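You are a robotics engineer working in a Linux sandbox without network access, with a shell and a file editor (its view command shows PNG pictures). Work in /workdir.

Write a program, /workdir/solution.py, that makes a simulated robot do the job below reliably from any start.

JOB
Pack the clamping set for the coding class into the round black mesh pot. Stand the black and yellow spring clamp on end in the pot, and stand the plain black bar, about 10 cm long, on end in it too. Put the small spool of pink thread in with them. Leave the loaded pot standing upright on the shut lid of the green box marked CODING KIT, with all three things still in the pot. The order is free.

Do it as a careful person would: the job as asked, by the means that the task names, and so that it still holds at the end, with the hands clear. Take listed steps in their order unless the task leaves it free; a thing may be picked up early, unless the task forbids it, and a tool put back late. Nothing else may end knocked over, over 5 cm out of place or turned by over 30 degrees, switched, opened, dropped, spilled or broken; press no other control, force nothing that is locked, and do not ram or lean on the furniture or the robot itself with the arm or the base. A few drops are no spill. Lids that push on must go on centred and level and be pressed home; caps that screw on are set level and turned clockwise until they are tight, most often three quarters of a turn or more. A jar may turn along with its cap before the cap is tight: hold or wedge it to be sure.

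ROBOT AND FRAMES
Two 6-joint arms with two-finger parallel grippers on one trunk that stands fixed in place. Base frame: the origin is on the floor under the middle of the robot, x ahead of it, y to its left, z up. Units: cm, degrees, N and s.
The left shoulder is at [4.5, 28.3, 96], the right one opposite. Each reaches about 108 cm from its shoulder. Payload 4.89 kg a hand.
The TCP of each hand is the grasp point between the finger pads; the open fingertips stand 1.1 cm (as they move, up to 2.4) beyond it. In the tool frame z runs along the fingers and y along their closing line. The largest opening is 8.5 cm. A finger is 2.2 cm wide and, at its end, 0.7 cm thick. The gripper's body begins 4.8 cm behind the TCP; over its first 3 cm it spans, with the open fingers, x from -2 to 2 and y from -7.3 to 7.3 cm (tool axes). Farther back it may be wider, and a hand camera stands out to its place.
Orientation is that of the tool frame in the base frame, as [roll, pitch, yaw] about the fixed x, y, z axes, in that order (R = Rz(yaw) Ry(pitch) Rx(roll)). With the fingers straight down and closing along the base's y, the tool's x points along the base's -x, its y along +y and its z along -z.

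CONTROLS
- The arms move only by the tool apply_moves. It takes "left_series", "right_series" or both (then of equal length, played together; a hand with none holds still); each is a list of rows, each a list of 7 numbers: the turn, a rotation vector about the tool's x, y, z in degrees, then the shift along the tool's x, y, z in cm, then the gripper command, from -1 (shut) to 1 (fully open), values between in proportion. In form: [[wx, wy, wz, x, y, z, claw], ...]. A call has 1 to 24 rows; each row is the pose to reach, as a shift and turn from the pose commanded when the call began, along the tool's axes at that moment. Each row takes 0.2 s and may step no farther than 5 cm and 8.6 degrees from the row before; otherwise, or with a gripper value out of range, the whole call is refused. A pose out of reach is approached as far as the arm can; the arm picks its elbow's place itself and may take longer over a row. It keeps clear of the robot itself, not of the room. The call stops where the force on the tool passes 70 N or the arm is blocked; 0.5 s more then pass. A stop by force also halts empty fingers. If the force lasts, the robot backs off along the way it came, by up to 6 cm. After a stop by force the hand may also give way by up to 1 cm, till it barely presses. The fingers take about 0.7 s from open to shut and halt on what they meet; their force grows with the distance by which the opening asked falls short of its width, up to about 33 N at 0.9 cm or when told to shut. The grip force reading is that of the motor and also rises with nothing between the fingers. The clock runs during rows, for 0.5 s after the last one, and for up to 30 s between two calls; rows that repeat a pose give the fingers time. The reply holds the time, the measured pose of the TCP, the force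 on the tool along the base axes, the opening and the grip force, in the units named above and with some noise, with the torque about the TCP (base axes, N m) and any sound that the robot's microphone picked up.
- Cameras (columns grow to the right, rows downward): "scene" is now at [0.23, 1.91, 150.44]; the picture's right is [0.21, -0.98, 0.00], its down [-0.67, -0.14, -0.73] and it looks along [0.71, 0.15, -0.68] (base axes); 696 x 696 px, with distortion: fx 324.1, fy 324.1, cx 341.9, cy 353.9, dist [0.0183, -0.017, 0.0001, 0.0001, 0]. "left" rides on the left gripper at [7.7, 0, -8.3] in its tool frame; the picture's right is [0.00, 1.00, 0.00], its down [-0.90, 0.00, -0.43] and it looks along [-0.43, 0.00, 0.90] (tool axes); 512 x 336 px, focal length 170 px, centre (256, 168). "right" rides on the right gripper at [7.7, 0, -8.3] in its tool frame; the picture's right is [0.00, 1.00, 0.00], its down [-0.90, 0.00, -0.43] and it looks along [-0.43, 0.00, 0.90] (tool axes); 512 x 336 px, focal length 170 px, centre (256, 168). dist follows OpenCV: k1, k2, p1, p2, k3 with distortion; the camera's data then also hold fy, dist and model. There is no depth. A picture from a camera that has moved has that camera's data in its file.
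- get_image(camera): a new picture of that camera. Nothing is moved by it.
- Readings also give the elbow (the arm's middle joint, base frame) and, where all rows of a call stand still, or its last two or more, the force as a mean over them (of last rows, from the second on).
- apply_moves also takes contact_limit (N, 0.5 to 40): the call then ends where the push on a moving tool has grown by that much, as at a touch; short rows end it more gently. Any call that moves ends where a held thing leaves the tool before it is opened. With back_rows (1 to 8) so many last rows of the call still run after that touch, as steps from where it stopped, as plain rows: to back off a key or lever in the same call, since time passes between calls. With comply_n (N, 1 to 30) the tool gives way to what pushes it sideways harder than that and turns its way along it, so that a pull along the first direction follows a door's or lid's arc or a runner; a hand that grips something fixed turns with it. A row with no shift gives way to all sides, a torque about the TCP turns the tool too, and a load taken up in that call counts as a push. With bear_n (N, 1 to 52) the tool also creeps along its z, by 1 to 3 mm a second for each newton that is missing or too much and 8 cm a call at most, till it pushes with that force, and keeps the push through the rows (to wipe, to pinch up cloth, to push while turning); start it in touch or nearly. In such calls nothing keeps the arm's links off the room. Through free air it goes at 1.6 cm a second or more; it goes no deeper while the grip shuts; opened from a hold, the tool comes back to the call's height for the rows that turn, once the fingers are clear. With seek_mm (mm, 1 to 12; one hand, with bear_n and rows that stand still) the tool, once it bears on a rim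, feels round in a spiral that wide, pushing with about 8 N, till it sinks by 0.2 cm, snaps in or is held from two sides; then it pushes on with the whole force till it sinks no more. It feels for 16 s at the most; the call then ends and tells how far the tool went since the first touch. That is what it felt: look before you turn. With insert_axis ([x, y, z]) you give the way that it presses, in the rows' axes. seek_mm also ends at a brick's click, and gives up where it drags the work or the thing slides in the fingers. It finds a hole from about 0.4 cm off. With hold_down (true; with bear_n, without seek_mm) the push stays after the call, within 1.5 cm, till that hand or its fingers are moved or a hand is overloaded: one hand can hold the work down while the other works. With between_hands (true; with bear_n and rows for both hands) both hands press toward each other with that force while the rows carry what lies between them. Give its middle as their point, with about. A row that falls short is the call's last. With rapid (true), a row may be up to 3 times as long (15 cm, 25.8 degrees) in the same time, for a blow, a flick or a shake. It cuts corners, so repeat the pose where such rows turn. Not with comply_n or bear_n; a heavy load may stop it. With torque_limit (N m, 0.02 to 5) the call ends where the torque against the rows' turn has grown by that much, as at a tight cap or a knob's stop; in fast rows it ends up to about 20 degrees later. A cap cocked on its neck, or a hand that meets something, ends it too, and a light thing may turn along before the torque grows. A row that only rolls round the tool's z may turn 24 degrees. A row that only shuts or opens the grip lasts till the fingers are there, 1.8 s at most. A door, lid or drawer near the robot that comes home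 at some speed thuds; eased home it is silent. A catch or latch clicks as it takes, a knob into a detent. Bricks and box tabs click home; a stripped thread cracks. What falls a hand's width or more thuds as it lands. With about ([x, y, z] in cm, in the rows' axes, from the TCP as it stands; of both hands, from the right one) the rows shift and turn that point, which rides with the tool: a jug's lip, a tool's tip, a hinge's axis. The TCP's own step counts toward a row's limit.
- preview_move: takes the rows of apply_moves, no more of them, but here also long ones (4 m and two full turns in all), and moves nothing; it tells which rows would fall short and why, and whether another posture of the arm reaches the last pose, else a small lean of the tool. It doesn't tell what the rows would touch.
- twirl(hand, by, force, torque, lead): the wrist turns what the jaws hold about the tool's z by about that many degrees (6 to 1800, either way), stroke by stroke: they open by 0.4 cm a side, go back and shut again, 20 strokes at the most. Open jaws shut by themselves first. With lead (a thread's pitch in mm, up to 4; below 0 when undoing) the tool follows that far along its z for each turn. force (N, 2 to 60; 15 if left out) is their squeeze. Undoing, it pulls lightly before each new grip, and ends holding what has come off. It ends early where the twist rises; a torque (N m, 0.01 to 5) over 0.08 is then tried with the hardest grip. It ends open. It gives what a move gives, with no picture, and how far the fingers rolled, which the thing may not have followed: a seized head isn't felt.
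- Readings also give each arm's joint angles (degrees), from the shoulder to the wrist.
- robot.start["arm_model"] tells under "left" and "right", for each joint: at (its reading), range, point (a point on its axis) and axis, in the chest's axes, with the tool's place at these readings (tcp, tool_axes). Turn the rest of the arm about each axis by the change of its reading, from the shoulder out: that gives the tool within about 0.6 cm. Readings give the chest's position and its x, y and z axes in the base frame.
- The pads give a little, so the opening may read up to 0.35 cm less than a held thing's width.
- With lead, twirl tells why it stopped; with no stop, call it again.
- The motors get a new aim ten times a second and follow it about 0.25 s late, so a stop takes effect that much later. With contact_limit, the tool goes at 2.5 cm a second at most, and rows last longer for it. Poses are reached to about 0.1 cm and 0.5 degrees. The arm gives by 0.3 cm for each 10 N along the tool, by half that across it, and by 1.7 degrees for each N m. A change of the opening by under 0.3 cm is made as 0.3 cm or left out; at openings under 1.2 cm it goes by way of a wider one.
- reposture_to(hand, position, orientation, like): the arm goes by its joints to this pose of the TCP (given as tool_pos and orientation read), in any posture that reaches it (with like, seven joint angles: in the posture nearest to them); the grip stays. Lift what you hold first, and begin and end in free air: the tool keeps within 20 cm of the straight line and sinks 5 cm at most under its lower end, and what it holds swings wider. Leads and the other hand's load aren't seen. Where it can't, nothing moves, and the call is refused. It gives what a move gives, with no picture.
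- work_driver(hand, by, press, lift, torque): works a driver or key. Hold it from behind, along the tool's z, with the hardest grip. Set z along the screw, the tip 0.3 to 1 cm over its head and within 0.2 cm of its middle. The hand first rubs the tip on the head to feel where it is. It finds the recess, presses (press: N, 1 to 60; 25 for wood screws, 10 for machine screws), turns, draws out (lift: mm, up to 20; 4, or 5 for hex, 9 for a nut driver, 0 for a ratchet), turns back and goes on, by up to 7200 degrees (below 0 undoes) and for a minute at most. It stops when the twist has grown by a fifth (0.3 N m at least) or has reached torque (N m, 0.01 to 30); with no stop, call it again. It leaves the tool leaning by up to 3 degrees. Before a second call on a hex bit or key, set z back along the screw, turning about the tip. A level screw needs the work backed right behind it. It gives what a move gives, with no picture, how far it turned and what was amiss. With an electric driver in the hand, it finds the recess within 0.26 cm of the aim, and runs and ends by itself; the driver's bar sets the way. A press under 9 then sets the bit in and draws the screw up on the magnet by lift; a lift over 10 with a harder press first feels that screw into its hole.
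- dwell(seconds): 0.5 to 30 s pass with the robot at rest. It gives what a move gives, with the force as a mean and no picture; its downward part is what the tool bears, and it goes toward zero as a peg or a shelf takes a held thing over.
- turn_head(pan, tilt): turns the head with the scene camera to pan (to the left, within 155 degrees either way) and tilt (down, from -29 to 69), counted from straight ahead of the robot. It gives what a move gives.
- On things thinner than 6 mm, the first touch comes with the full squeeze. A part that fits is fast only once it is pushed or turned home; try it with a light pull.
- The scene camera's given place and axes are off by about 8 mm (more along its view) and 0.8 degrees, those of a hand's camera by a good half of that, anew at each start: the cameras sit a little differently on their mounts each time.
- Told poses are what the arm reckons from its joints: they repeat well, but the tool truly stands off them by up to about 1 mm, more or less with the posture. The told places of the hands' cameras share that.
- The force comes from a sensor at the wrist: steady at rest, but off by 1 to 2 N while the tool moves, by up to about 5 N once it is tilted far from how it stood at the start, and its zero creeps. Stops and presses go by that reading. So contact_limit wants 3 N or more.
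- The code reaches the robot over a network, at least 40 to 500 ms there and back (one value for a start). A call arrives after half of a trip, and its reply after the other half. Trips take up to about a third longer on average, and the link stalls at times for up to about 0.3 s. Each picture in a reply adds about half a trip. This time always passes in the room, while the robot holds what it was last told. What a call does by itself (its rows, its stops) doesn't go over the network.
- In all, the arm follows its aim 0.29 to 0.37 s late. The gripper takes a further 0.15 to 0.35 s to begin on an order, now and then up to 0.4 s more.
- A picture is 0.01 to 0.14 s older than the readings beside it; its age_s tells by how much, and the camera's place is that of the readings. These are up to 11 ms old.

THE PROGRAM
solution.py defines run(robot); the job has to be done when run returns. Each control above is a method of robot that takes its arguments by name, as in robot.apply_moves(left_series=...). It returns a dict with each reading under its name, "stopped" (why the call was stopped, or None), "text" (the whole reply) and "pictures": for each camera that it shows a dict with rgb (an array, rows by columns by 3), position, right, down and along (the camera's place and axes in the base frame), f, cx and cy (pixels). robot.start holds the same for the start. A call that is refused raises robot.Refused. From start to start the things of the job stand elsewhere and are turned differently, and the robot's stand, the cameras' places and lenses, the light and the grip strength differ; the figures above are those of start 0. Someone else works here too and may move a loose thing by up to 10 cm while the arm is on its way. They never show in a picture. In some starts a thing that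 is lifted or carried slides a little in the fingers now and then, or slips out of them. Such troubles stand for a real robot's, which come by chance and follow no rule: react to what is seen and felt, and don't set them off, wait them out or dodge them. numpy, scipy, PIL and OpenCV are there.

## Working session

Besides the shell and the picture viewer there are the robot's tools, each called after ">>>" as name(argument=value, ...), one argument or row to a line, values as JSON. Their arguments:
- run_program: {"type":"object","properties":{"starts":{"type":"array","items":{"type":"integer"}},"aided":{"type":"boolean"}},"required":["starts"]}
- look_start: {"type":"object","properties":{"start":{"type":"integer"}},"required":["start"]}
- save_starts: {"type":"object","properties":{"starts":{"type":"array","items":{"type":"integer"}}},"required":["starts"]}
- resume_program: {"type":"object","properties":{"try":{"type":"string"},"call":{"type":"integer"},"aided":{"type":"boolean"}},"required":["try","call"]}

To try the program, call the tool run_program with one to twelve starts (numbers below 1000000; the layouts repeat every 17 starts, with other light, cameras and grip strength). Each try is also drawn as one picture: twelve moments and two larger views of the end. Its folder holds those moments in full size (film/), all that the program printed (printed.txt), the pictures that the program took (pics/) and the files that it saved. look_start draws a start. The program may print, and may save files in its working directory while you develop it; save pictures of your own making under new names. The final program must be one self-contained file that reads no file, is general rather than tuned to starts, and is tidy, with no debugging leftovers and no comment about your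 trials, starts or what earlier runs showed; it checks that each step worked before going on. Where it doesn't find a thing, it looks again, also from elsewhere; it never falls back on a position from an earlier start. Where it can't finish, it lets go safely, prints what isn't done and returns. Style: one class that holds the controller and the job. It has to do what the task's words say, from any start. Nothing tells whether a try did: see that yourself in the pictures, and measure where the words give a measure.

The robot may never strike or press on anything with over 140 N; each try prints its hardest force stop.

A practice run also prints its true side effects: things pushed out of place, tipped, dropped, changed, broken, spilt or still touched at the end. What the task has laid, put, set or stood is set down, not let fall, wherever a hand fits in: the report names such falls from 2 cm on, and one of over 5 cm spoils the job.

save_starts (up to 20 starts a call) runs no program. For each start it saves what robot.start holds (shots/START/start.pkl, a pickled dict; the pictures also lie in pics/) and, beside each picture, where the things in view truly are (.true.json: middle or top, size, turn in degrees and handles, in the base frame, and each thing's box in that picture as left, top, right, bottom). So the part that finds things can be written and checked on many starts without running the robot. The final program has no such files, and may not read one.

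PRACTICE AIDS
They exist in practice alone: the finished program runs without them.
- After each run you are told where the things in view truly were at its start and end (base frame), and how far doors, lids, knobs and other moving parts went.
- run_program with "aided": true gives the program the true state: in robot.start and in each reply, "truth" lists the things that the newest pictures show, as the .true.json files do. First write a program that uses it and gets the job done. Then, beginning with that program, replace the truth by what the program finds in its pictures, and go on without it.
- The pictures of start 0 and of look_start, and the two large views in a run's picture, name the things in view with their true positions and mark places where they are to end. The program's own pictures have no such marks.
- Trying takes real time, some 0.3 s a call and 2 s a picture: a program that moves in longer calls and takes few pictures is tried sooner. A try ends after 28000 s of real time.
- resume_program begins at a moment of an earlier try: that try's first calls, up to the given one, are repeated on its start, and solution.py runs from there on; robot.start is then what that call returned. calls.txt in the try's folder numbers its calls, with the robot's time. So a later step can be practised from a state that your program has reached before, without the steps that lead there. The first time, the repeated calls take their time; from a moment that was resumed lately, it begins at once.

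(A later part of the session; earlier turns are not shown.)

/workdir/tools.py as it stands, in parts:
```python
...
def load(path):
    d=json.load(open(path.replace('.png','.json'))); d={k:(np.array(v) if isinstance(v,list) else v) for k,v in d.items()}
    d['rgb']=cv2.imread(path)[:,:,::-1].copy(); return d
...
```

```bash
cd /workdir && cat src/f_plan.py src/g_job.py src/z_tail.py; ls src; cat dbg.py 2>/dev/null || cat src/dbg.py
```

```text
    # ------------------------------------------------------------------ planning

    @staticmethod
    def slots(heading, side):
        """Where each thing is to stand, from the pot's foot, if the clamp is brought along heading.

        The spool and the bar share the far half of the pot; the clamp leans in over them from the near wall.
        """
        return {'spool': frame(z=heading - 42 * side) @ frame([2.15, 0, POT_FLOOR]),
                'bar': frame(z=heading + 35 * side) @ frame([2.45, 0, POT_FLOOR]),
                'clamp': frame(z=heading) @ frame([-1.8, 0, POT_FLOOR], y=7),
                'pot': frame(z=heading)}

    def likenesses(self, name):
        """The poses that all fit a thing as it rests."""
        pose = self.things[name]
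        if name == 'clamp':
            return [pose]
        if pose[2, 2] > 0.9:
            return [frame(pose[:3, 3], z=heading) for heading in range(-180, 180, 20)]
        return [pose, pose @ frame([0, 0, LENGTH[name]], x=180)]

    def room_to_take(self, hand, name, grasp, obstacles):
        poses = grasp, grasp @ frame([0, 0, -APPROACH[name]]), shifted(grasp, 6 * UP), shifted(grasp, LIFT * UP)
        return min(AMPLE, *[self.clearance(hand, pose, obstacles, SPREAD[name]) for pose in poses])

    def ways_to_take(self, name, grips):
        """For each hand and grip the roomiest way to take a thing: (room, hand, grip, the thing's pose)."""
        ways = []
        for hand in SIDE:
            obstacles = self.obstacles(hand, but=[name])
            for rank, grip in enumerate(grips):
                rooms = [(self.room_to_take(hand, name, pose @ grip, obstacles) - 0.1 * abs(pose[1, 0]) + 0.1 * pose[0, 0]
                          + 0.003 * SIDE[hand] * pose[1, 3] - 0.4 * rank / len(grips), pose) for pose in self.likenesses(name)]
                room, pose = max(rooms, key=lambda way: way[0])
                ways.append((room, hand, grip, pose))
        return sorted(ways, key=lambda way: -way[0])

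    def room_to_place(self, hand, name, goal, obstacles):
        if name == 'pot':
            return self.room_to_take(hand, name, goal, obstacles)
        poses = shifted(goal, (2 if name == 'spool' else 0) * UP), shifted(goal, (POT_HEIGHT + 2) * UP)
        return min(AMPLE, *[self.clearance(hand, pose, obstacles, WIDTH[name] + 1) for pose in poses])

    def plan(self, name):
        """How to pack a thing so that the rest of the job stays easy: (hand, grip, its pose now, its slot).

        Of the ways to arrange the pot that agree with what is in it, the roomiest for the arms is taken.
        """
        pot = self.things['pot']
        ways = {'pot': [(AMPLE, hand, GRIPS['pot'][0], None) for hand in SIDE]}
        for other in ORDER:
            if other == self.load:
                ways[other] = [(AMPLE, self.hand, np.linalg.inv(self.hold), None)]
            elif other not in self.packed:
                ways[other] = self.ways_to_take(other, GRIPS[other])
        obstacles = {hand: self.obstacles(hand, but=LENGTH) for hand in SIDE}
        layouts = []
        for heading, side in itertools.product(range(-90, 91, 10), (1, -1)):
            slots = self.slots(heading, side)
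            misfit = sum(np.linalg.norm((slots[other] - pose)[:2, 3]) for other, pose in self.packed.items())
            layouts.append((2 * misfit + abs(heading) / 200, slots))
        best = (-np.inf, None)
        for cost, slots in sorted(layouts, key=lambda layout: layout[0]):
            if 1.3 * AMPLE - cost <= best[0]:
                break
            choice = {}
            for other, options in ways.items():
                choice[other] = (-5, None)
                for room, hand, grip, pose in options:
                    if room > choice[other][0]:
                        room = min(room, self.room_to_place(hand, other, pot @ slots[other] @ grip, obstacles[hand]))
                        choice[other] = max(choice[other], (room, (hand, grip, pose, slots[other])), key=lambda c: c[0])
            rooms = [room for room, _ in choice.values()]
            merit = 0.3 * np.mean(rooms) + min(rooms) - cost
            if merit > best[0] and choice[name][0] > TIGHT:
                best = (merit, choice[name][1])
        return best[1]

    # ------------------------------------------------------------------ handling

    def freest(self, poses):
        """The first of poses that leaves the hand at work ample room, or else the roomiest."""
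        obstacles, load = self.obstacles(self.hand), self.carried()
        return max(poses, key=lambda pose: min(AMPLE, self.clearance(self.hand, pose, obstacles, OPEN, load, True)))

    def rise(self):
        """Take the hand at work up out of the things on the bench."""
        pose = self.aim[self.hand]
        if pose[2, 3] < BENCH + 22:
            self.move(self.freest([shifted(pose, [-back, 0, BENCH + 23 - pose[2, 3]]) for back in (0, 3)]))

    def overlook(self, heading, aside=0.):
        """A view down into the pot, from so far to its side that what the hand holds does not hide it."""
        self.travel(self.freest([self.things['pot'] @ frame(z=turn * heading) @ tool([ahead, aside, height], 0, 10)
                                 for height in (24, 28, 33) for turn in (1, 0) for ahead in (3, 0)]))
        return self.look()

    def take(self, hand, name, grip):
        """Close the hand on a thing, measuring it on the way in."""
        self.use(hand)
        self.jaws(OPEN)
        grasp = self.things[name] @ grip
        near = frame([0, 0, -APPROACH[name]])
        self.travel(self.freest([shifted(grasp @ near @ frame([0, 0, -back]), up * UP) for back, up in ((5, 5), (2, 8), (0, 12))]))
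        if self.confirm(name, self.look()) > 2.5:
            raise Setback(f'the {name} was not where it had been')
        self.opening[hand] = SPREAD[name]
        self.move(self.things[name] @ grip @ near)
        if self.confirm(name, self.look(), 0.3) > 1:
            raise Setback(f'the {name} was not where it had been')
        grasp = self.things[name] @ grip
        self.move(grasp @ near)
        if self.feel(grasp, force=5) > 0.5:
            self.move(grasp @ near)
            raise Setback(f'something is in the way of the grip on the {name}')
        if abs(self.jaws(0) - WIDTH[name] + 0.1) > 0.5:
            self.jaws(SPREAD[name])
            self.move(grasp @ near)
            raise Setback(f'the jaws did not close on the {name}')
        self.load, self.hold = name, np.linalg.inv(self.aim[hand]) @ self.things[name]
        self.taken_from = self.things.pop(name) if name != 'pot' else self.things[name]

    def holding(self):
        return abs(self.state[self.hand + '_opening'] - WIDTH[self.load] + 0.1) < 0.6

    def check_hold(self, view):
        """Measure how the load sits in the fingers."""
        if not self.holding():
            raise Setback(f'the {self.load} has slipped out')
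        pose = self.aim[self.hand]
        pivot = pose @ frame([0, 0, FINGERTIP - 0.5])
        seen, found = self.fit(view, self.load, pose @ self.hold, pivot, HOLD_SPREAD[self.load])
        if np.mean(found) > 0.35:
            self.hold = np.linalg.inv(pose) @ seen

    def release(self):
        """Open the jaws just enough, and draw the fingers back."""
        name, self.load = self.load, None
        self.jaws(min(OPEN, WIDTH[name] + SLACK[name]))
        back, up = {'spool': (6, 0), 'bar': (3, 2), 'clamp': (4, 2), 'pot': (10, 0)}[name]
        self.move(shifted(self.aim[self.hand] @ frame([0, 0, -back]), up * UP), step=1)

    def set_down(self, pose, doubt=1.):
        """Lower the load from above till it rests, about at pose, and let go of it."""
        goal = pose @ np.linalg.inv(self.hold)
        self.move(shifted(goal, (doubt + 0.5) * UP), step=1)
        if self.feel(shifted(goal, -(doubt + 0.5) * UP), step=0.2) < 0.1:
            raise Setback(f'there is nothing under the {self.load}')
        self.things[self.load] = shifted(pose, (self.aim[self.hand] - goal)[:3, 3] * (pose[2, 3] > BENCH + FLAT))
        self.release()

    # ------------------------------------------------------------------ the job

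    def lower_into_pot(self, name, slot):
        """Lower the load into its slot: the spool as far as the fingers reach, the others to the floor."""
        pot, grip = self.things['pot'], np.linalg.inv(self.hold)
        inward = -slot[:3, 3] * [1, 1, 0]
        above = shifted(slot, 0.25 * inward + (POT_HEIGHT + 1.5) * UP)
        self.travel(pot @ above @ grip)
        self.feel(pot @ shifted(above, -3 * UP) @ grip)
        if name == 'spool':
            goal = pot @ slot @ grip
            goal = shifted(goal, (BENCH + POT_HEIGHT - REACH_IN - placed(goal, [0, 0, FINGERTIP])[2]) * UP)
            self.feel(shifted(goal, 1.2 * UP))
            short = self.feel(goal, step=0.2, force=3)
            if short > 1.5:
                raise Setback('the spool does not go into the pot')
            return
        for ahead, aside in NUDGES[name]:
            goal = pot @ slot @ frame([ahead, aside, 0]) @ grip
            for height in (5.5, 1.2):
                if self.aim[self.hand][2, 3] > goal[2, 3] + height + 0.3:
                    if self.feel(shifted(goal, height * UP)) > 0.3:
                        break
            else:
                if self.feel(shifted(goal, -0.8 * UP), step=0.2) < 1.7:
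                    return
            self.move(shifted(goal, min(self.aim[self.hand][2, 3] - goal[2, 3] + 2, POT_HEIGHT + 1.5) * UP), step=1)
        raise Setback(f'the {name} does not get to the floor of the pot')

    def pack(self, name):
        if self.load is None:
            way = self.plan(name)
            if way is None:
                raise Setback(f'there is no room to take the {name}')
            hand, grip, self.things[name], _ = way
            self.take(hand, name, grip)
            self.move(shifted(self.aim[hand], LIFT * UP), step=1.5)
            self.check_hold(self.look())
        way = self.plan(name)
        if way is None:
            raise Setback('there is no room over the pot')
        slot = way[3]
        heading = bearing(slot[:3, 0])
        view = self.overlook(heading, -9 if self.hold[1, 3] > 0 else 9)
        self.check_hold(view)
        if self.confirm('pot', view) > 2.5:
            raise Setback('the pot was not where it had been')
        self.lower_into_pot(name, slot)
        self.picture()
        self.packed[name] = slot
        self.release()
        view = self.overlook(heading)
        self.confirm('pot', view)

    def shelve(self):
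        heading = bearing(self.packed['clamp'][:3, 0])
        grip = GRIPS['pot'][0]
        pot = self.things['pot']
        ways = [(self.room_to_take(hand, 'pot', pot @ frame(z=heading + turn) @ grip, self.obstacles(hand, but=LENGTH))
                 - abs(turn) / 20 + 0.003 * SIDE[hand] * pot[1, 3], hand, heading + turn)
                for hand in SIDE for turn in (0, -10, 10, -20, 20)]
        room, hand, heading = max(ways)
        self.take(hand, 'pot', frame(z=heading) @ grip)
        start = self.aim[hand]
        goal = frame(self.lid, z=-heading) @ np.linalg.inv(self.hold)
        top = self.lid[2] - BENCH + 5
        self.move(shifted(start, 3 * UP), shifted(start, [-3, 0, top]), shifted(goal, 5 * UP), step=1.5)
        self.picture()
        self.set_down(frame(self.lid, z=-heading), 2.5)
        self.picture()
        self.move(shifted(self.aim[hand], [-8, 0, 10]))
        self.picture()

    def recover(self):
        if self.load and not self.holding():
            self.things[self.load], self.load = self.taken_from, None
        self.rise()

    def persist(self, step, *arguments):
        for attempt in range(6):
            try:
                return step(*arguments)
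            except Setback as setback:
                print('Trying again:', setback)
                if attempt == 5:
                    raise
                self.recover()

    def run(self):
        try:
            self.persist(self.survey)
            for name in ORDER:
                self.persist(self.pack, name)
            self.persist(self.shelve)
        except Setback as setback:
            print('Not done:', setback)
        for hand in SIDE:
            self.use(hand)


def run(robot):
    PotPacker(robot).run()
a_head.py
b_arm.py
d_vision.py
e_find.py
f_plan.py
g_job.py
z_tail.py


import pickle, sys, time, traceback
NAMES = {'spool': 'thread spool', 'pot': 'pen pot', 'bar': 'black spacer bar', 'clamp': 'spring clamp'}
CHEAT = False
def truepose(n, t):
    if n in ('spool', 'pot'): return frame([*t['centre'][:2], t['foot_top_z'][0]])
    if n == 'bar': return PotPacker.lying(n, t['centre'], t['yaw'] + 90)
    return PotPacker.lying(n, placed(frame(t['centre'], z=t['yaw']), [0, -1.95, 0]), t['yaw'] + 180)
class Dbg(PotPacker):
    log, truth, trace = [], {}, []
    def say(s, *a):
        s.trace.append(f"{s.state['time']:6.1f} " + ' '.join(str(np.round(x, 2).tolist()) if isinstance(x, (np.ndarray, float, list, np.floating)) else str(x) for x in a))
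    def picture(s):
        r = s.robot.get_image(camera=s.hand); T = {t['name']: t for t in r.get('truth', [])}; s.truth.update(T)
        tag = '/'.join(f.name for f in traceback.extract_stack()[:-1] if f.name not in ('look', 'run', 'persist', '<module>') and hasattr(PotPacker, f.name))
        s.log.append(dict(tag=tag, hand=s.hand, pic=r['pictures'][s.hand], truth=T, aim=s.aim[s.hand], load=s.load, hold=s.hold, things=dict(s.things), packed=dict(s.packed), mount=s.mount_error[s.hand].copy(), gain=s.white_gain[s.hand], fits=[], time=s.state['time']))
        if 'survey' not in tag and 'sweep' not in tag:
            s.say('PIC', len(s.log) - 1, tag, *[f"{n}:{T[N]['centre']} t{T[N]['tilt']} z{T[N]['foot_top_z'][0]}" for n, N in NAMES.items() if N in T and (n == s.load or n in s.packed or n == 'pot')])
        return r['pictures'][s.hand]
    def fit(s, view, name, pose, pivot, spread):
        out, found = super().fit(view, name, pose, pivot, spread)
        s.log[-1]['fits'].append((name, pose, pivot, spread, out, found))
        if name != 'pads':
            err = ''
            if NAMES[name] in s.log[-1]['truth']:
                t = s.truth[NAMES[name]]; mid = placed(out, [0, -1.95, 7.6] if name == 'clamp' else [0, 0, LENGTH[name] / 2]); err = mid - t['centre']
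            s.say('  fit', name, 'found', found, 'moved', np.array(apart(pose, out)), 'err', err)
        return out, found
    def refine(s, view, name, pose, spread=0.8):
        out = super().refine(view, name, pose, spread)
        if CHEAT and NAMES[name] in s.log[-1]['truth']:
            tp = truepose(name, s.truth[NAMES[name]]); mid = [0, 0, LENGTH[name] / 2]
            if np.linalg.norm(placed(tp, mid) - placed(pose, mid)) < 2.5 and (out is None or np.linalg.norm(placed(tp, mid) - placed(out, mid)) > 0.5):
                s.say('  CHEAT', name); print('CHEAT', name, len(s.log) - 1)
                if name in ('spool', 'pot'): return shifted(pose, (tp - pose)[:3, 3])
                return tp if tp[:3, 2] @ pose[:3, 2] > 0 else tp @ frame([0, 0, LENGTH[name]], x=180)
        return out
    def play(s, poses, **o):
        ok = super().play(poses, **o); h = s.hand
        snd = [l for l in s.state['text'].split('\n') if 'sound' in l or 'heard' in l]
        if not ok or snd: s.say('  STOP', h, s.state['stopped'], 'short', (s.aim[h] - poses[-1])[:3, 3], 'F', s.state[h + '_contact_force'], 'op', s.state[h + '_opening'], *snd)
        return ok
    def jaws(s, w):
        r = super().jaws(w)
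        if w < 1: s.say('  grip', r, s.state[s.hand + '_grasp_force'])
        return r
    def plan(s, name):
        t = time.process_time(); w = super().plan(name)
        s.say('plan', name, *([w[0], 'tilt', float(np.degrees(np.arccos(-w[1][2, 2]))), 'slot', bearing(w[3][:3, 0])] if w else [None]), 'cpu', time.process_time() - t)
        return w
    def survey(s):
        super().survey(); s.say('survey lid', s.lid, 'true', s.truth.get('kit box', {}).get('centre'), 'mount', s.mount_error['left'], s.mount_error['right'])
    def recover(s):
        s.say('SETBACK', repr(sys.exc_info()[1])); super().recover()
def run(robot):
    j = Dbg(robot)
    try: j.run()
    finally:
        pickle.dump(dict(log=j.log, heights=j.heights, lid=j.lid), open('log.pkl', 'wb')); open('trace.txt', 'w').write('\n'.join(j.trace) + '\n')
```

```bash
cd /workdir && ls runs | tr '\n' ' '; echo; ls runs/008_start1 runs/008_start1/film; cat runs/008_start1/trace.txt | cut -c1-220; cat vf.py; cat t_vis.py; cat t_p.py
```

```text
002_start0 003_start0 004_start0 005_start0 006_start0 006_start15 006_start3 006_start4 006_start6 006_start9 007_start18 007_start19 007_start21 007_start23 007_start24 007_start26 007_start29 007_start32 008_start0 008_start1 008_start2 009_start0 010_start0 
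runs/008_start1:
calls.txt
film
film.png
log.pkl
pics
printed.txt
solution.py
trace.txt

runs/008_start1/film:
00_0s.png
01_19s.png
02_30s.png
03_55s.png
04_72s.png
05_86s.png
06_107s.png
07_119s.png
08_143s.png
09_175s.png
10_198s.png
11_235s.png
  41.1 survey lid [90.6, 0.15, 107.0] true [92.0, 1.3, 103.4] mount [0.01, -0.39, 0.11] [0.54, 0.22, -0.32]
  41.1 plan spool right tilt 16.0 slot 32.0 cpu 1.0
  58.8 PIC 17 pack/take pot:[69.4, -3.4, 86.4] t0 z81.5
  58.8   fit spool found [0.48, 0.21, 1.0] moved [0.29, 0.0] err [0.16, -0.06, 0.05]
  60.8 PIC 18 pack/take pot:[69.4, -3.4, 86.4] t0 z81.5
  60.8   fit spool found [0.53, 0.31, 1.0] moved [0.07, 0.0] err [0.22, -0.02, 0.05]
  66.1   grip 2.77 40.8
  68.7 PIC 19 pack spool:[52.0, -18.7, 96.7] t0 z94.5 pot:[69.4, -3.4, 86.4] t0 z81.5
  68.7   fit spool found [0.55, 0.94, 1.0] moved [0.62, 4.01] err [0.57, 0.01, -0.41]
  68.7 plan spool right tilt 11.99 slot 32.0 cpu 0.82
  72.2 PIC 20 pack/overlook spool:[70.4, -12.0, 101.8] t6 z99.5 pot:[69.4, -3.4, 86.4] t0 z81.5
  72.2   fit spool found [0.57, 1.0, 1.0] moved [0.22, 3.68] err [0.72, 0.04, -0.67]
  72.2   fit pot found [0.27, 0.61] moved [0.84, 0.0] err [-0.1, -0.08, 0.0]
  82.3 PIC 21 pack spool:[70.5, -2.8, 86.0] t0 z83.9 pot:[69.4, -3.4, 86.4] t0 z81.5
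  87.4 PIC 22 pack/overlook spool:[70.5, -2.8, 84.0] t0 z81.9 pot:[69.4, -3.4, 86.4] t0 z81.5
  87.4   fit pot found [0.32, 0.52] moved [0.24, 0.0] err [-0.25, -0.26, 0.0]
  87.4 plan bar right tilt 62.0 slot -45.0 cpu 0.24
  93.5 PIC 23 pack/take spool:[70.5, -2.8, 84.0] t0 z81.9 pot:[69.4, -3.4, 86.4] t0 z81.5
  93.5   fit bar found [1.0] moved [0.69, 1.81] err [-0.12, -0.06, 0.0]
  96.2 PIC 24 pack/take spool:[70.5, -2.8, 84.0] t0 z81.9 pot:[69.4, -3.4, 86.4] t0 z81.5
  96.2   fit bar found [1.0] moved [0.05, 0.03] err [-0.09, -0.1, 0.0]
 101.5   grip 1.6 40.7
 104.1 PIC 25 pack spool:[70.5, -2.8, 84.0] t0 z81.9 pot:[69.4, -3.4, 86.4] t0 z81.5 bar:[65.5, -20.0, 95.4] t0 z94.5
 104.1   fit bar found [0.96] moved [0.26, 0.71] err [-0.07, -0.03, -0.32]
 104.1 plan bar right tilt 62.67 slot -45.0 cpu 0.06
 106.7 PIC 26 pack/overlook spool:[70.5, -2.8, 84.0] t0 z81.9 pot:[69.4, -3.4, 86.4] t0 z81.5 bar:[63.1, -10.2, 101.0] t38 z97.2
 106.7   fit bar found [0.94] moved [0.05, 1.3] err [0.17, -0.23, -0.36]
 106.7   fit pot found [0.07, 0.58] moved [0.38, 0.0] err [-0.62, -0.17, 0.0]
 106.7   CHEAT pot
 116.0   STOP right stopped in row 5 (right hand): the force on the tool changed by as much as was asked; the commanded pose now lies on the row's line, as far along as the tool got short [0.01, -0.02, 3.14] F [1.8, 2.4,
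 120.2   STOP right stopped in row 5 (right hand): the force on the tool changed by as much as was asked; the commanded pose now lies on the row's line, as far along as the tool got short [0.09, -0.02, 3.15] F [1.3, 2.5,
 124.5   STOP right stopped in row 5 (right hand): the force on the tool changed by as much as was asked; the commanded pose now lies on the row's line, as far along as the tool got short [-0.04, 0.06, 2.99] F [2.2, 2.4,
 132.2   STOP right stopped in row 10 (right hand): the force on the tool changed by as much as was asked; the commanded pose now lies on the row's line, as far along as the tool got short [-0.03, -0.01, 0.88] F [2.7, 2.
 132.2 PIC 27 pack spool:[70.6, -2.7, 84.0] t0 z81.9 pot:[69.4, -3.4, 86.4] t0 z81.5 bar:[71.0, -5.2, 86.9] t92 z81.9
 138.1 PIC 28 pack/overlook spool:[70.6, -2.7, 84.0] t0 z81.9 pot:[69.4, -3.4, 86.4] t0 z81.5 bar:[71.2, -5.3, 86.9] t90 z81.9
 138.1   fit pot found [0.5, 0.61] moved [0.24, 0.0] err [-0.15, -0.2, 0.0]
 138.1 plan clamp left tilt 55.87 slot -10.0 cpu 0.07
 148.3 PIC 29 pack/take spool:[70.6, -2.7, 84.0] t0 z81.9 pot:[69.4, -3.4, 86.4] t0 z81.5 bar:[71.2, -5.3, 86.9] t90 z81.9
 148.3   fit clamp found [0.74, 0.83, 0.71] moved [0.92, 2.23] err [-3.87, -1.34, 0.0]
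 150.5 PIC 30 pack/take spool:[70.6, -2.7, 84.0] t0 z81.9 pot:[69.4, -3.4, 86.4] t0 z81.5 bar:[71.2, -5.3, 86.9] t90 z81.9
 150.5   fit clamp found [0.61, 0.64, 0.6] moved [0.06, 0.44] err [-3.86, -1.37, 0.0]
 156.0   grip 1.51 40.8
 158.5 PIC 31 pack spool:[70.6, -2.7, 84.0] t0 z81.9 pot:[69.4, -3.4, 86.4] t0 z81.5 bar:[71.2, -5.3, 86.9] t90 z81.9 clamp:[59.5, 44.4, 95.8] t1 z94.4
 158.5   fit clamp found [0.45, 0.84, 0.44] moved [1.15, 7.32] err [-3.92, -1.32, -0.08]
 158.5 plan clamp left tilt 57.39 slot -10.0 cpu 0.01
 165.9 PIC 32 pack/overlook spool:[70.6, -2.7, 84.0] t0 z81.9 pot:[69.4, -3.4, 86.4] t0 z81.5 bar:[71.2, -5.3, 86.9] t90 z81.9 clamp:[66.1, -16.3, 99.4] t44 z93.1
 165.9   fit clamp found [0.5, 0.85, 0.51] moved [0.65, 3.92] err [1.38, 3.64, 0.24]
 165.9   fit pot found [0.34, 0.53] moved [0.28, 0.0] err [-0.1, 0.08, 0.0]
 180.0   STOP left stopped in row 10 (left hand): the force on the tool changed by as much as was asked; the commanded pose now lies on the row's line, as far along as the tool got short [-0.01, -0.0, 0.58] F [-0.3, -0.7
 180.0 PIC 33 pack spool:[70.4, -2.5, 84.0] t0 z81.9 pot:[69.2, -3.2, 86.4] t0 z81.5 bar:[71.0, -5.1, 86.9] t90 z81.9 clamp:[67.6, -5.0, 89.6] t82 z81.9
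 185.6 PIC 34 pack/overlook spool:[70.4, -2.5, 84.0] t0 z81.9 pot:[69.2, -3.2, 86.4] t0 z81.5 bar:[71.0, -5.1, 86.9] t90 z81.9 clamp:[67.5, -5.0, 89.6] t83 z81.9
 185.6   fit pot found [0.34, 0.42] moved [0.41, 0.0] err [-0.26, 0.08, 0.0]
 197.7 PIC 35 shelve/take spool:[70.4, -2.5, 84.0] t0 z81.9 pot:[69.2, -3.2, 86.4] t0 z81.5 bar:[71.0, -5.1, 86.9] t90 z81.9 clamp:[67.5, -5.0, 89.6] t83 z81.9
 197.7   fit pot found [0.13, 0.57] moved [0.41, 0.0] err [0.04, -0.2, 0.0]
 197.7   CHEAT pot
 199.8 PIC 36 shelve/take spool:[70.4, -2.5, 84.0] t0 z81.9 pot:[69.2, -3.2, 86.4] t0 z81.5 bar:[71.0, -5.1, 86.9] t90 z81.9 clamp:[67.5, -5.0, 89.6] t83 z81.9
 199.8   fit pot found [0.15, 0.56] moved [0.15, 0.0] err [0.05, -0.14, 0.0]
 199.8   CHEAT pot
 207.3   grip 7.81 39.6
 216.6 PIC 37 shelve spool:[91.6, 1.1, 114.6] t0 z112.4 pot:[90.5, 0.2, 116.9] t0 z112.0 bar:[92.6, -1.4, 117.4] t90 z112.4 clamp:[89.1, -1.8, 120.1] t84 z112.4
 223.0   STOP right stopped in row 20 (right hand): the force on the tool changed by as much as was asked; the commanded pose now lies on the row's line, as far along as the tool got short [-0.09, 0.1, 2.65] F [0.5, 0.9,
 227.3 PIC 38 shelve spool:[91.7, 1.1, 109.2] t0 z107.1 pot:[90.6, 0.2, 111.6] t0 z106.7 bar:[92.7, -1.4, 112.1] t90 z107.1 clamp:[89.1, -1.9, 114.7] t84 z107.1
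 229.7 PIC 39 shelve spool:[91.7, 1.1, 109.2] t0 z107.1 pot:[90.6, 0.2, 111.6] t0 z106.7 bar:[92.7, -1.4, 112.1] t90 z107.1 clamp:[89.1, -1.9, 114.7] t84 z107.1
# vf.py RUN cols scale idx[:fit]...   overlays of the logged fits; half<0 = whole picture
from t_vis import *
def view_of(j,e):
    j.hand=e['hand']; j.mount_error[j.hand]=e['mount']; j.white_gain[j.hand]=e['gain']; return j.prepare(e['pic'])
def draw(j,v,fits,sc,half=None,tone=None):
    im=(255*(v['rgb'][:,:,::-1]/255.)**.7).astype(np.uint8) if tone is None else cv2.cvtColor((np.clip(v[tone],0,1)*255).astype(np.uint8),8)
    im=cv2.resize(im,None,fx=sc,fy=sc,interpolation=cv2.INTER_CUBIC); allp=[]
    for name,pose in fits:
        for tone,c in OUTLINES[name]:
            P,N=j.outline(v,placed(pose,c)); p=j.project(v,P); allp.append(p)
            for q in p: cv2.circle(im,tuple(int(a) for a in (q+.5)*sc),1,(0,0,255) if tone!='pink' else (0,255,0),-1)
    if half is None: return im
    m=(np.vstack(allp).min(0)+np.vstack(allp).max(0))/2
    return cv2.getRectSubPix(im,(int(2*half*sc),int(2*half*sc)),tuple(float(a) for a in m*sc))
if __name__=='__main__':
    cols=int(sys.argv[1]); j=PotPacker(Fake); out=[]
    for a in sys.argv[2:]:
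        if 'start' in a: L=pickle.load(open(f'runs/{a}/log.pkl','rb'))['log']; continue
        if a[0]=='x': sc,*half=map(float,a[1:].split(',')); half=half[0] if half else None; continue
        i,*k=map(int,a.split(':')); e=L[i]; F=[(f[0],f[4]) for f in (e['fits'] if not k else [e['fits'][k[0]]])]
        im=draw(j,view_of(j,e),F,sc,half); cv2.putText(im,a,(5,18),0,.6,(0,0,255),2); out.append(im)
    sheet(out,cols,'v/a.png')
import glob, sys, time
from tools import *
exec(''.join(open(f).read() for f in sorted(glob.glob('src/[a-y]_*.py'))))
NAMES={'spool':'thread spool','pot':'pen pot','bar':'black spacer bar','clamp':'spring clamp'}
class Fake:
    start={h+k:v for h in SIDE for k,v in (('_tool_pos',[30,52*SIDE[h],122]),('_orientation',[180,0,180]))}
def toolpose(p):
    M=np.array([[0,1,0],[-0.9026,0,-0.4305],[-0.4305,0,0.9026]]); R=np.array([p['right'],p['down'],p['along']]).T@M
    T=np.eye(4); T[:3,:3]=R; T[:3,3]=p['position']-R@[7.7,0,-8.35]; return T
def truepose(n,t):
    if n in('spool','pot'): return frame([*t['centre'][:2],t['foot_top_z'][0]])
    if n=='bar': return PotPacker.lying(n,t['centre'],t['yaw']+90)
    return PotPacker.lying(n,placed(frame(t['centre'],z=t['yaw']),[0,-1.95,0]),t['yaw']+180)
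def overlay(j,v,name,pose,sc=3,half=70):
    im=cv2.resize((255*(v['rgb'][:,:,::-1]/255.)**.7).astype(np.uint8),None,fx=sc,fy=sc,interpolation=cv2.INTER_CUBIC); allp=[]
    for tone,c in OUTLINES[name]:
        P,N=j.outline(v,placed(pose,c)); p=j.project(v,P); allp.append(p)
        for q in p: cv2.circle(im,tuple(int(a) for a in (q+.5)*sc),1,(0,0,255) if tone!='pink' else (0,255,0),-1)
    m=(np.vstack(allp).min(0)+np.vstack(allp).max(0))/2
    return cv2.getRectSubPix(im,(int(2*half*sc),int(2*half*sc)),tuple(float(a) for a in m*sc))
def setup(d):
    L=pickle.load(open(d+'/log.pkl','rb')); j=PotPacker(Fake); T={}
    for t,c,r in L: T.update({x['name']:x for x in r['truth']})
    for h in SIDE:
        j.hand=h; P=[r['pictures'][c] for t,c,r in L if t=='A' and c==h]; assert j.calibrate(P,toolpose(P[-1]))
    V=[]
    for t,c,r in L: j.hand=c; V.append(j.prepare(r['pictures'][c]))
    return j,V,T
if __name__=='__main__':
  out=[]
  for d in sorted(glob.glob('runs/007_*')):
    j,V,T=setup(d)
    for VV in (V,V[:9]):
      for n in NAMES:
        t0=time.time(); p,s=j.search(n,VV); tp=truepose(n,T[NAMES[n]]); mid=[0,0,LENGTH[n]/2]
        m=j.maps.max(0); i,k=np.unravel_index(m.argmax(),m.shape); m[max(i-16,0):i+16,max(k-16,0):k+16]=0
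        i,k=np.unravel_index(m.argmax(),m.shape)
        print(' ',n,np.round(placed(p,mid)-placed(tp,mid),1)[:2],round(np.degrees(np.arccos(np.clip(abs(p[:3,2]@tp[:3,2]),-1,1)))),'%.2f/%.2f'%(s,m.max()),(int(10+i/2),int(k/2-70)),end='')
      print(' %.1f'%(time.time()-t0))
    H=j.stereo_heights(V[:9])
    out.append(cv2.resize(cv2.applyColorMap(np.clip(H[:25:-1,::-1]*7,0,255).astype(np.uint8),cv2.COLORMAP_TURBO),None,fx=3,fy=3,interpolation=0))
  sheet(out,3,'v/a.png')
from t_vis import *
for d in sorted(glob.glob('runs/007_*')):
    j,V,T=setup(d); j.heights=j.stereo_heights(V[:9]); print(d,np.round(j.find_lid(V[:9]),1),T['kit box']['centre'])
    j.things={n:truepose(n,T[N]) for n,N in NAMES.items()}
    cells = map_points(1)[..., :2].reshape(-1, 2)
    for name, pose in j.things.items():
        near = cdist(cells, placed(pose, BODIES[name])[:, :2]).min(1).reshape(MAP_SHAPE) < 3.7
        j.heights[near & (j.heights < (POT_HEIGHT + 4 if name == 'pot' else FLAT + 3))] = 0
    solid = (j.heights[..., None] >= np.arange(70)) & (j.heights[..., None] > FLAT)
    j.room = ndimage.distance_transform_edt(~solid) - 0.5
    for n in ORDER:
        t=time.time(); w=j.plan(n)
        print('  ',n,[(round(a[0],1),a[1][0]) for a in j.ways_to_take(n,GRIPS[n])[:4]], w and (w[0],round(np.degrees(np.arccos(-w[1][2,2]))),round(bearing(w[3][:3,0])),round(j.room_to_place(w[0],n,j.things['pot']@w[3]@w[1],j.obstacles(w[0],LENGTH)),1)),round(time.time()-t,1))
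        if w: j.packed[n]=w[3]; del j.things[n]
```

View /workdir/start0/pics/000_scene.png

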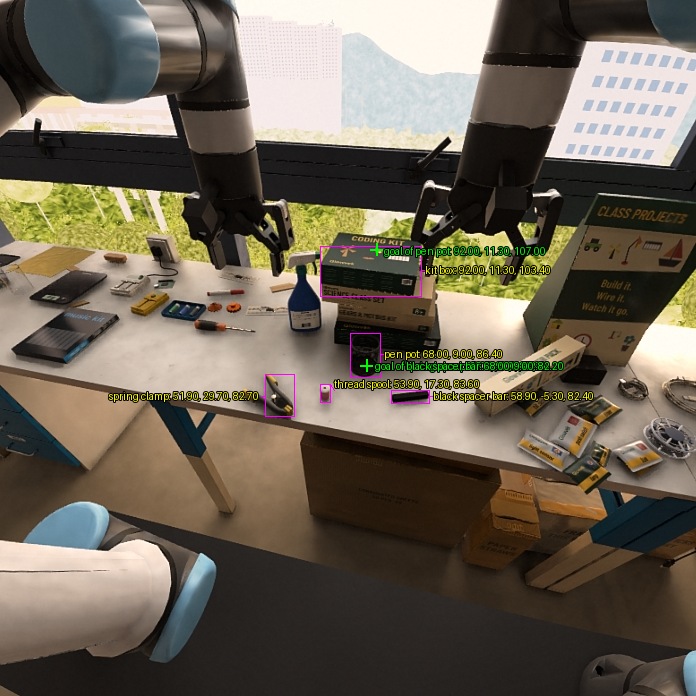

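```bash
cd /workdir && python3 - <<'E'
import json,glob
for s in range(17):
    T={}
    for f in glob.glob(f'shots/{s}/**/*.true.json',recursive=True):
        d=json.load(open(f)); d=d if isinstance(d,list) else d.get('things',d)
        for t in d: T[t['name']]=t
    print(s,*[f"{k}:{T[n]['centre'][:2]}"+(f" y{T[n]['yaw']:.0f}" if k in 'BC' else '') if n in T else k+':?' for k,n in (('P','pen pot'),('S','thread spool'),('B','black spacer bar'),('C','spring clamp'),('K','kit box'))])
E
python3 vf.py 4 008_start1 x4,48 17 18 19 20:0 20:1 22 26:1 28 31 32:0 35 36
```

```text
0 P:[68.0, 9.0] S:[53.9, 17.3] B:[58.9, -5.3] y-159 C:[51.9, 29.7] y-121 K:[92.0, 11.3]
1 P:[69.4, -3.4] S:[52.0, -18.7] B:[65.5, -20.0] y-149 C:[60.0, 44.7] y-74 K:[92.0, 1.3]
2 P:[66.8, 3.2] S:[72.5, 15.7] B:[65.7, -8.3] y15 C:[62.8, 49.6] y-129 K:[97.0, 6.3]
3 P:[53.8, -6.2] S:[58.3, -13.4] B:[53.9, -21.1] y-106 C:[57.2, 17.7] y-102 K:[92.0, 1.3]
4 P:[54.2, 17.1] S:[64.4, -8.7] B:[69.4, 13.6] y-119 C:[58.3, 65.2] y57 K:[92.0, 11.3]
5 P:[49.6, 10.8] S:[52.3, -24.3] B:[64.8, -0.6] y-170 C:[63.5, 28.3] y160 K:[92.0, 6.3]
6 P:[72.0, 5.5] S:[58.1, 10.4] B:[55.0, -26.3] y2 C:[72.5, 28.3] y-168 K:[97.0, 6.3]
7 P:[63.4, 12.1] S:[51.0, 12.4] B:[54.8, 3.3] y7 C:[71.6, 28.0] y72 K:[92.0, 6.3]
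8 P:[65.4, 16.1] S:[56.1, -16.9] B:[64.3, -9.7] y-164 C:[60.9, 39.9] y-21 K:[92.0, 11.3]
9 P:[50.0, 7.7] S:[47.5, -24.5] B:[60.5, -5.2] y133 C:[48.7, 40.7] y42 K:[87.0, 11.3]
10 P:[61.2, 14.9] S:[65.3, -6.2] B:[53.2, -21.4] y29 C:[70.8, 42.7] y-82 K:[97.0, 11.3]
11 P:[59.3, 2.7] S:[46.9, -17.0] B:[69.3, -18.6] y104 C:[59.1, 25.6] y166 K:[92.0, 6.3]
12 P:[58.0, -6.3] S:[72.9, -2.1] B:[77.4, -18.2] y-158 C:[58.6, 14.6] y39 K:[97.0, 1.3]
13 P:[69.7, 5.1] S:[49.7, 6.9] B:[68.5, -20.1] y55 C:[57.7, 24.9] y-121 K:[92.0, 6.3]
14 P:[60.3, 3.3] S:[70.7, -2.0] B:[72.5, -14.2] y-132 C:[57.5, 38.4] y10 K:[97.0, 1.3]
15 P:[73.5, -5.1] S:[75.6, 9.6] B:[56.9, -4.7] y-99 C:[68.1, 23.4] y-9 K:[97.0, 6.3]
16 P:[59.8, -2.5] S:[53.9, -11.6] B:[63.5, -15.8] y87 C:[49.3, 33.6] y-159 K:[87.0, 1.3]
```

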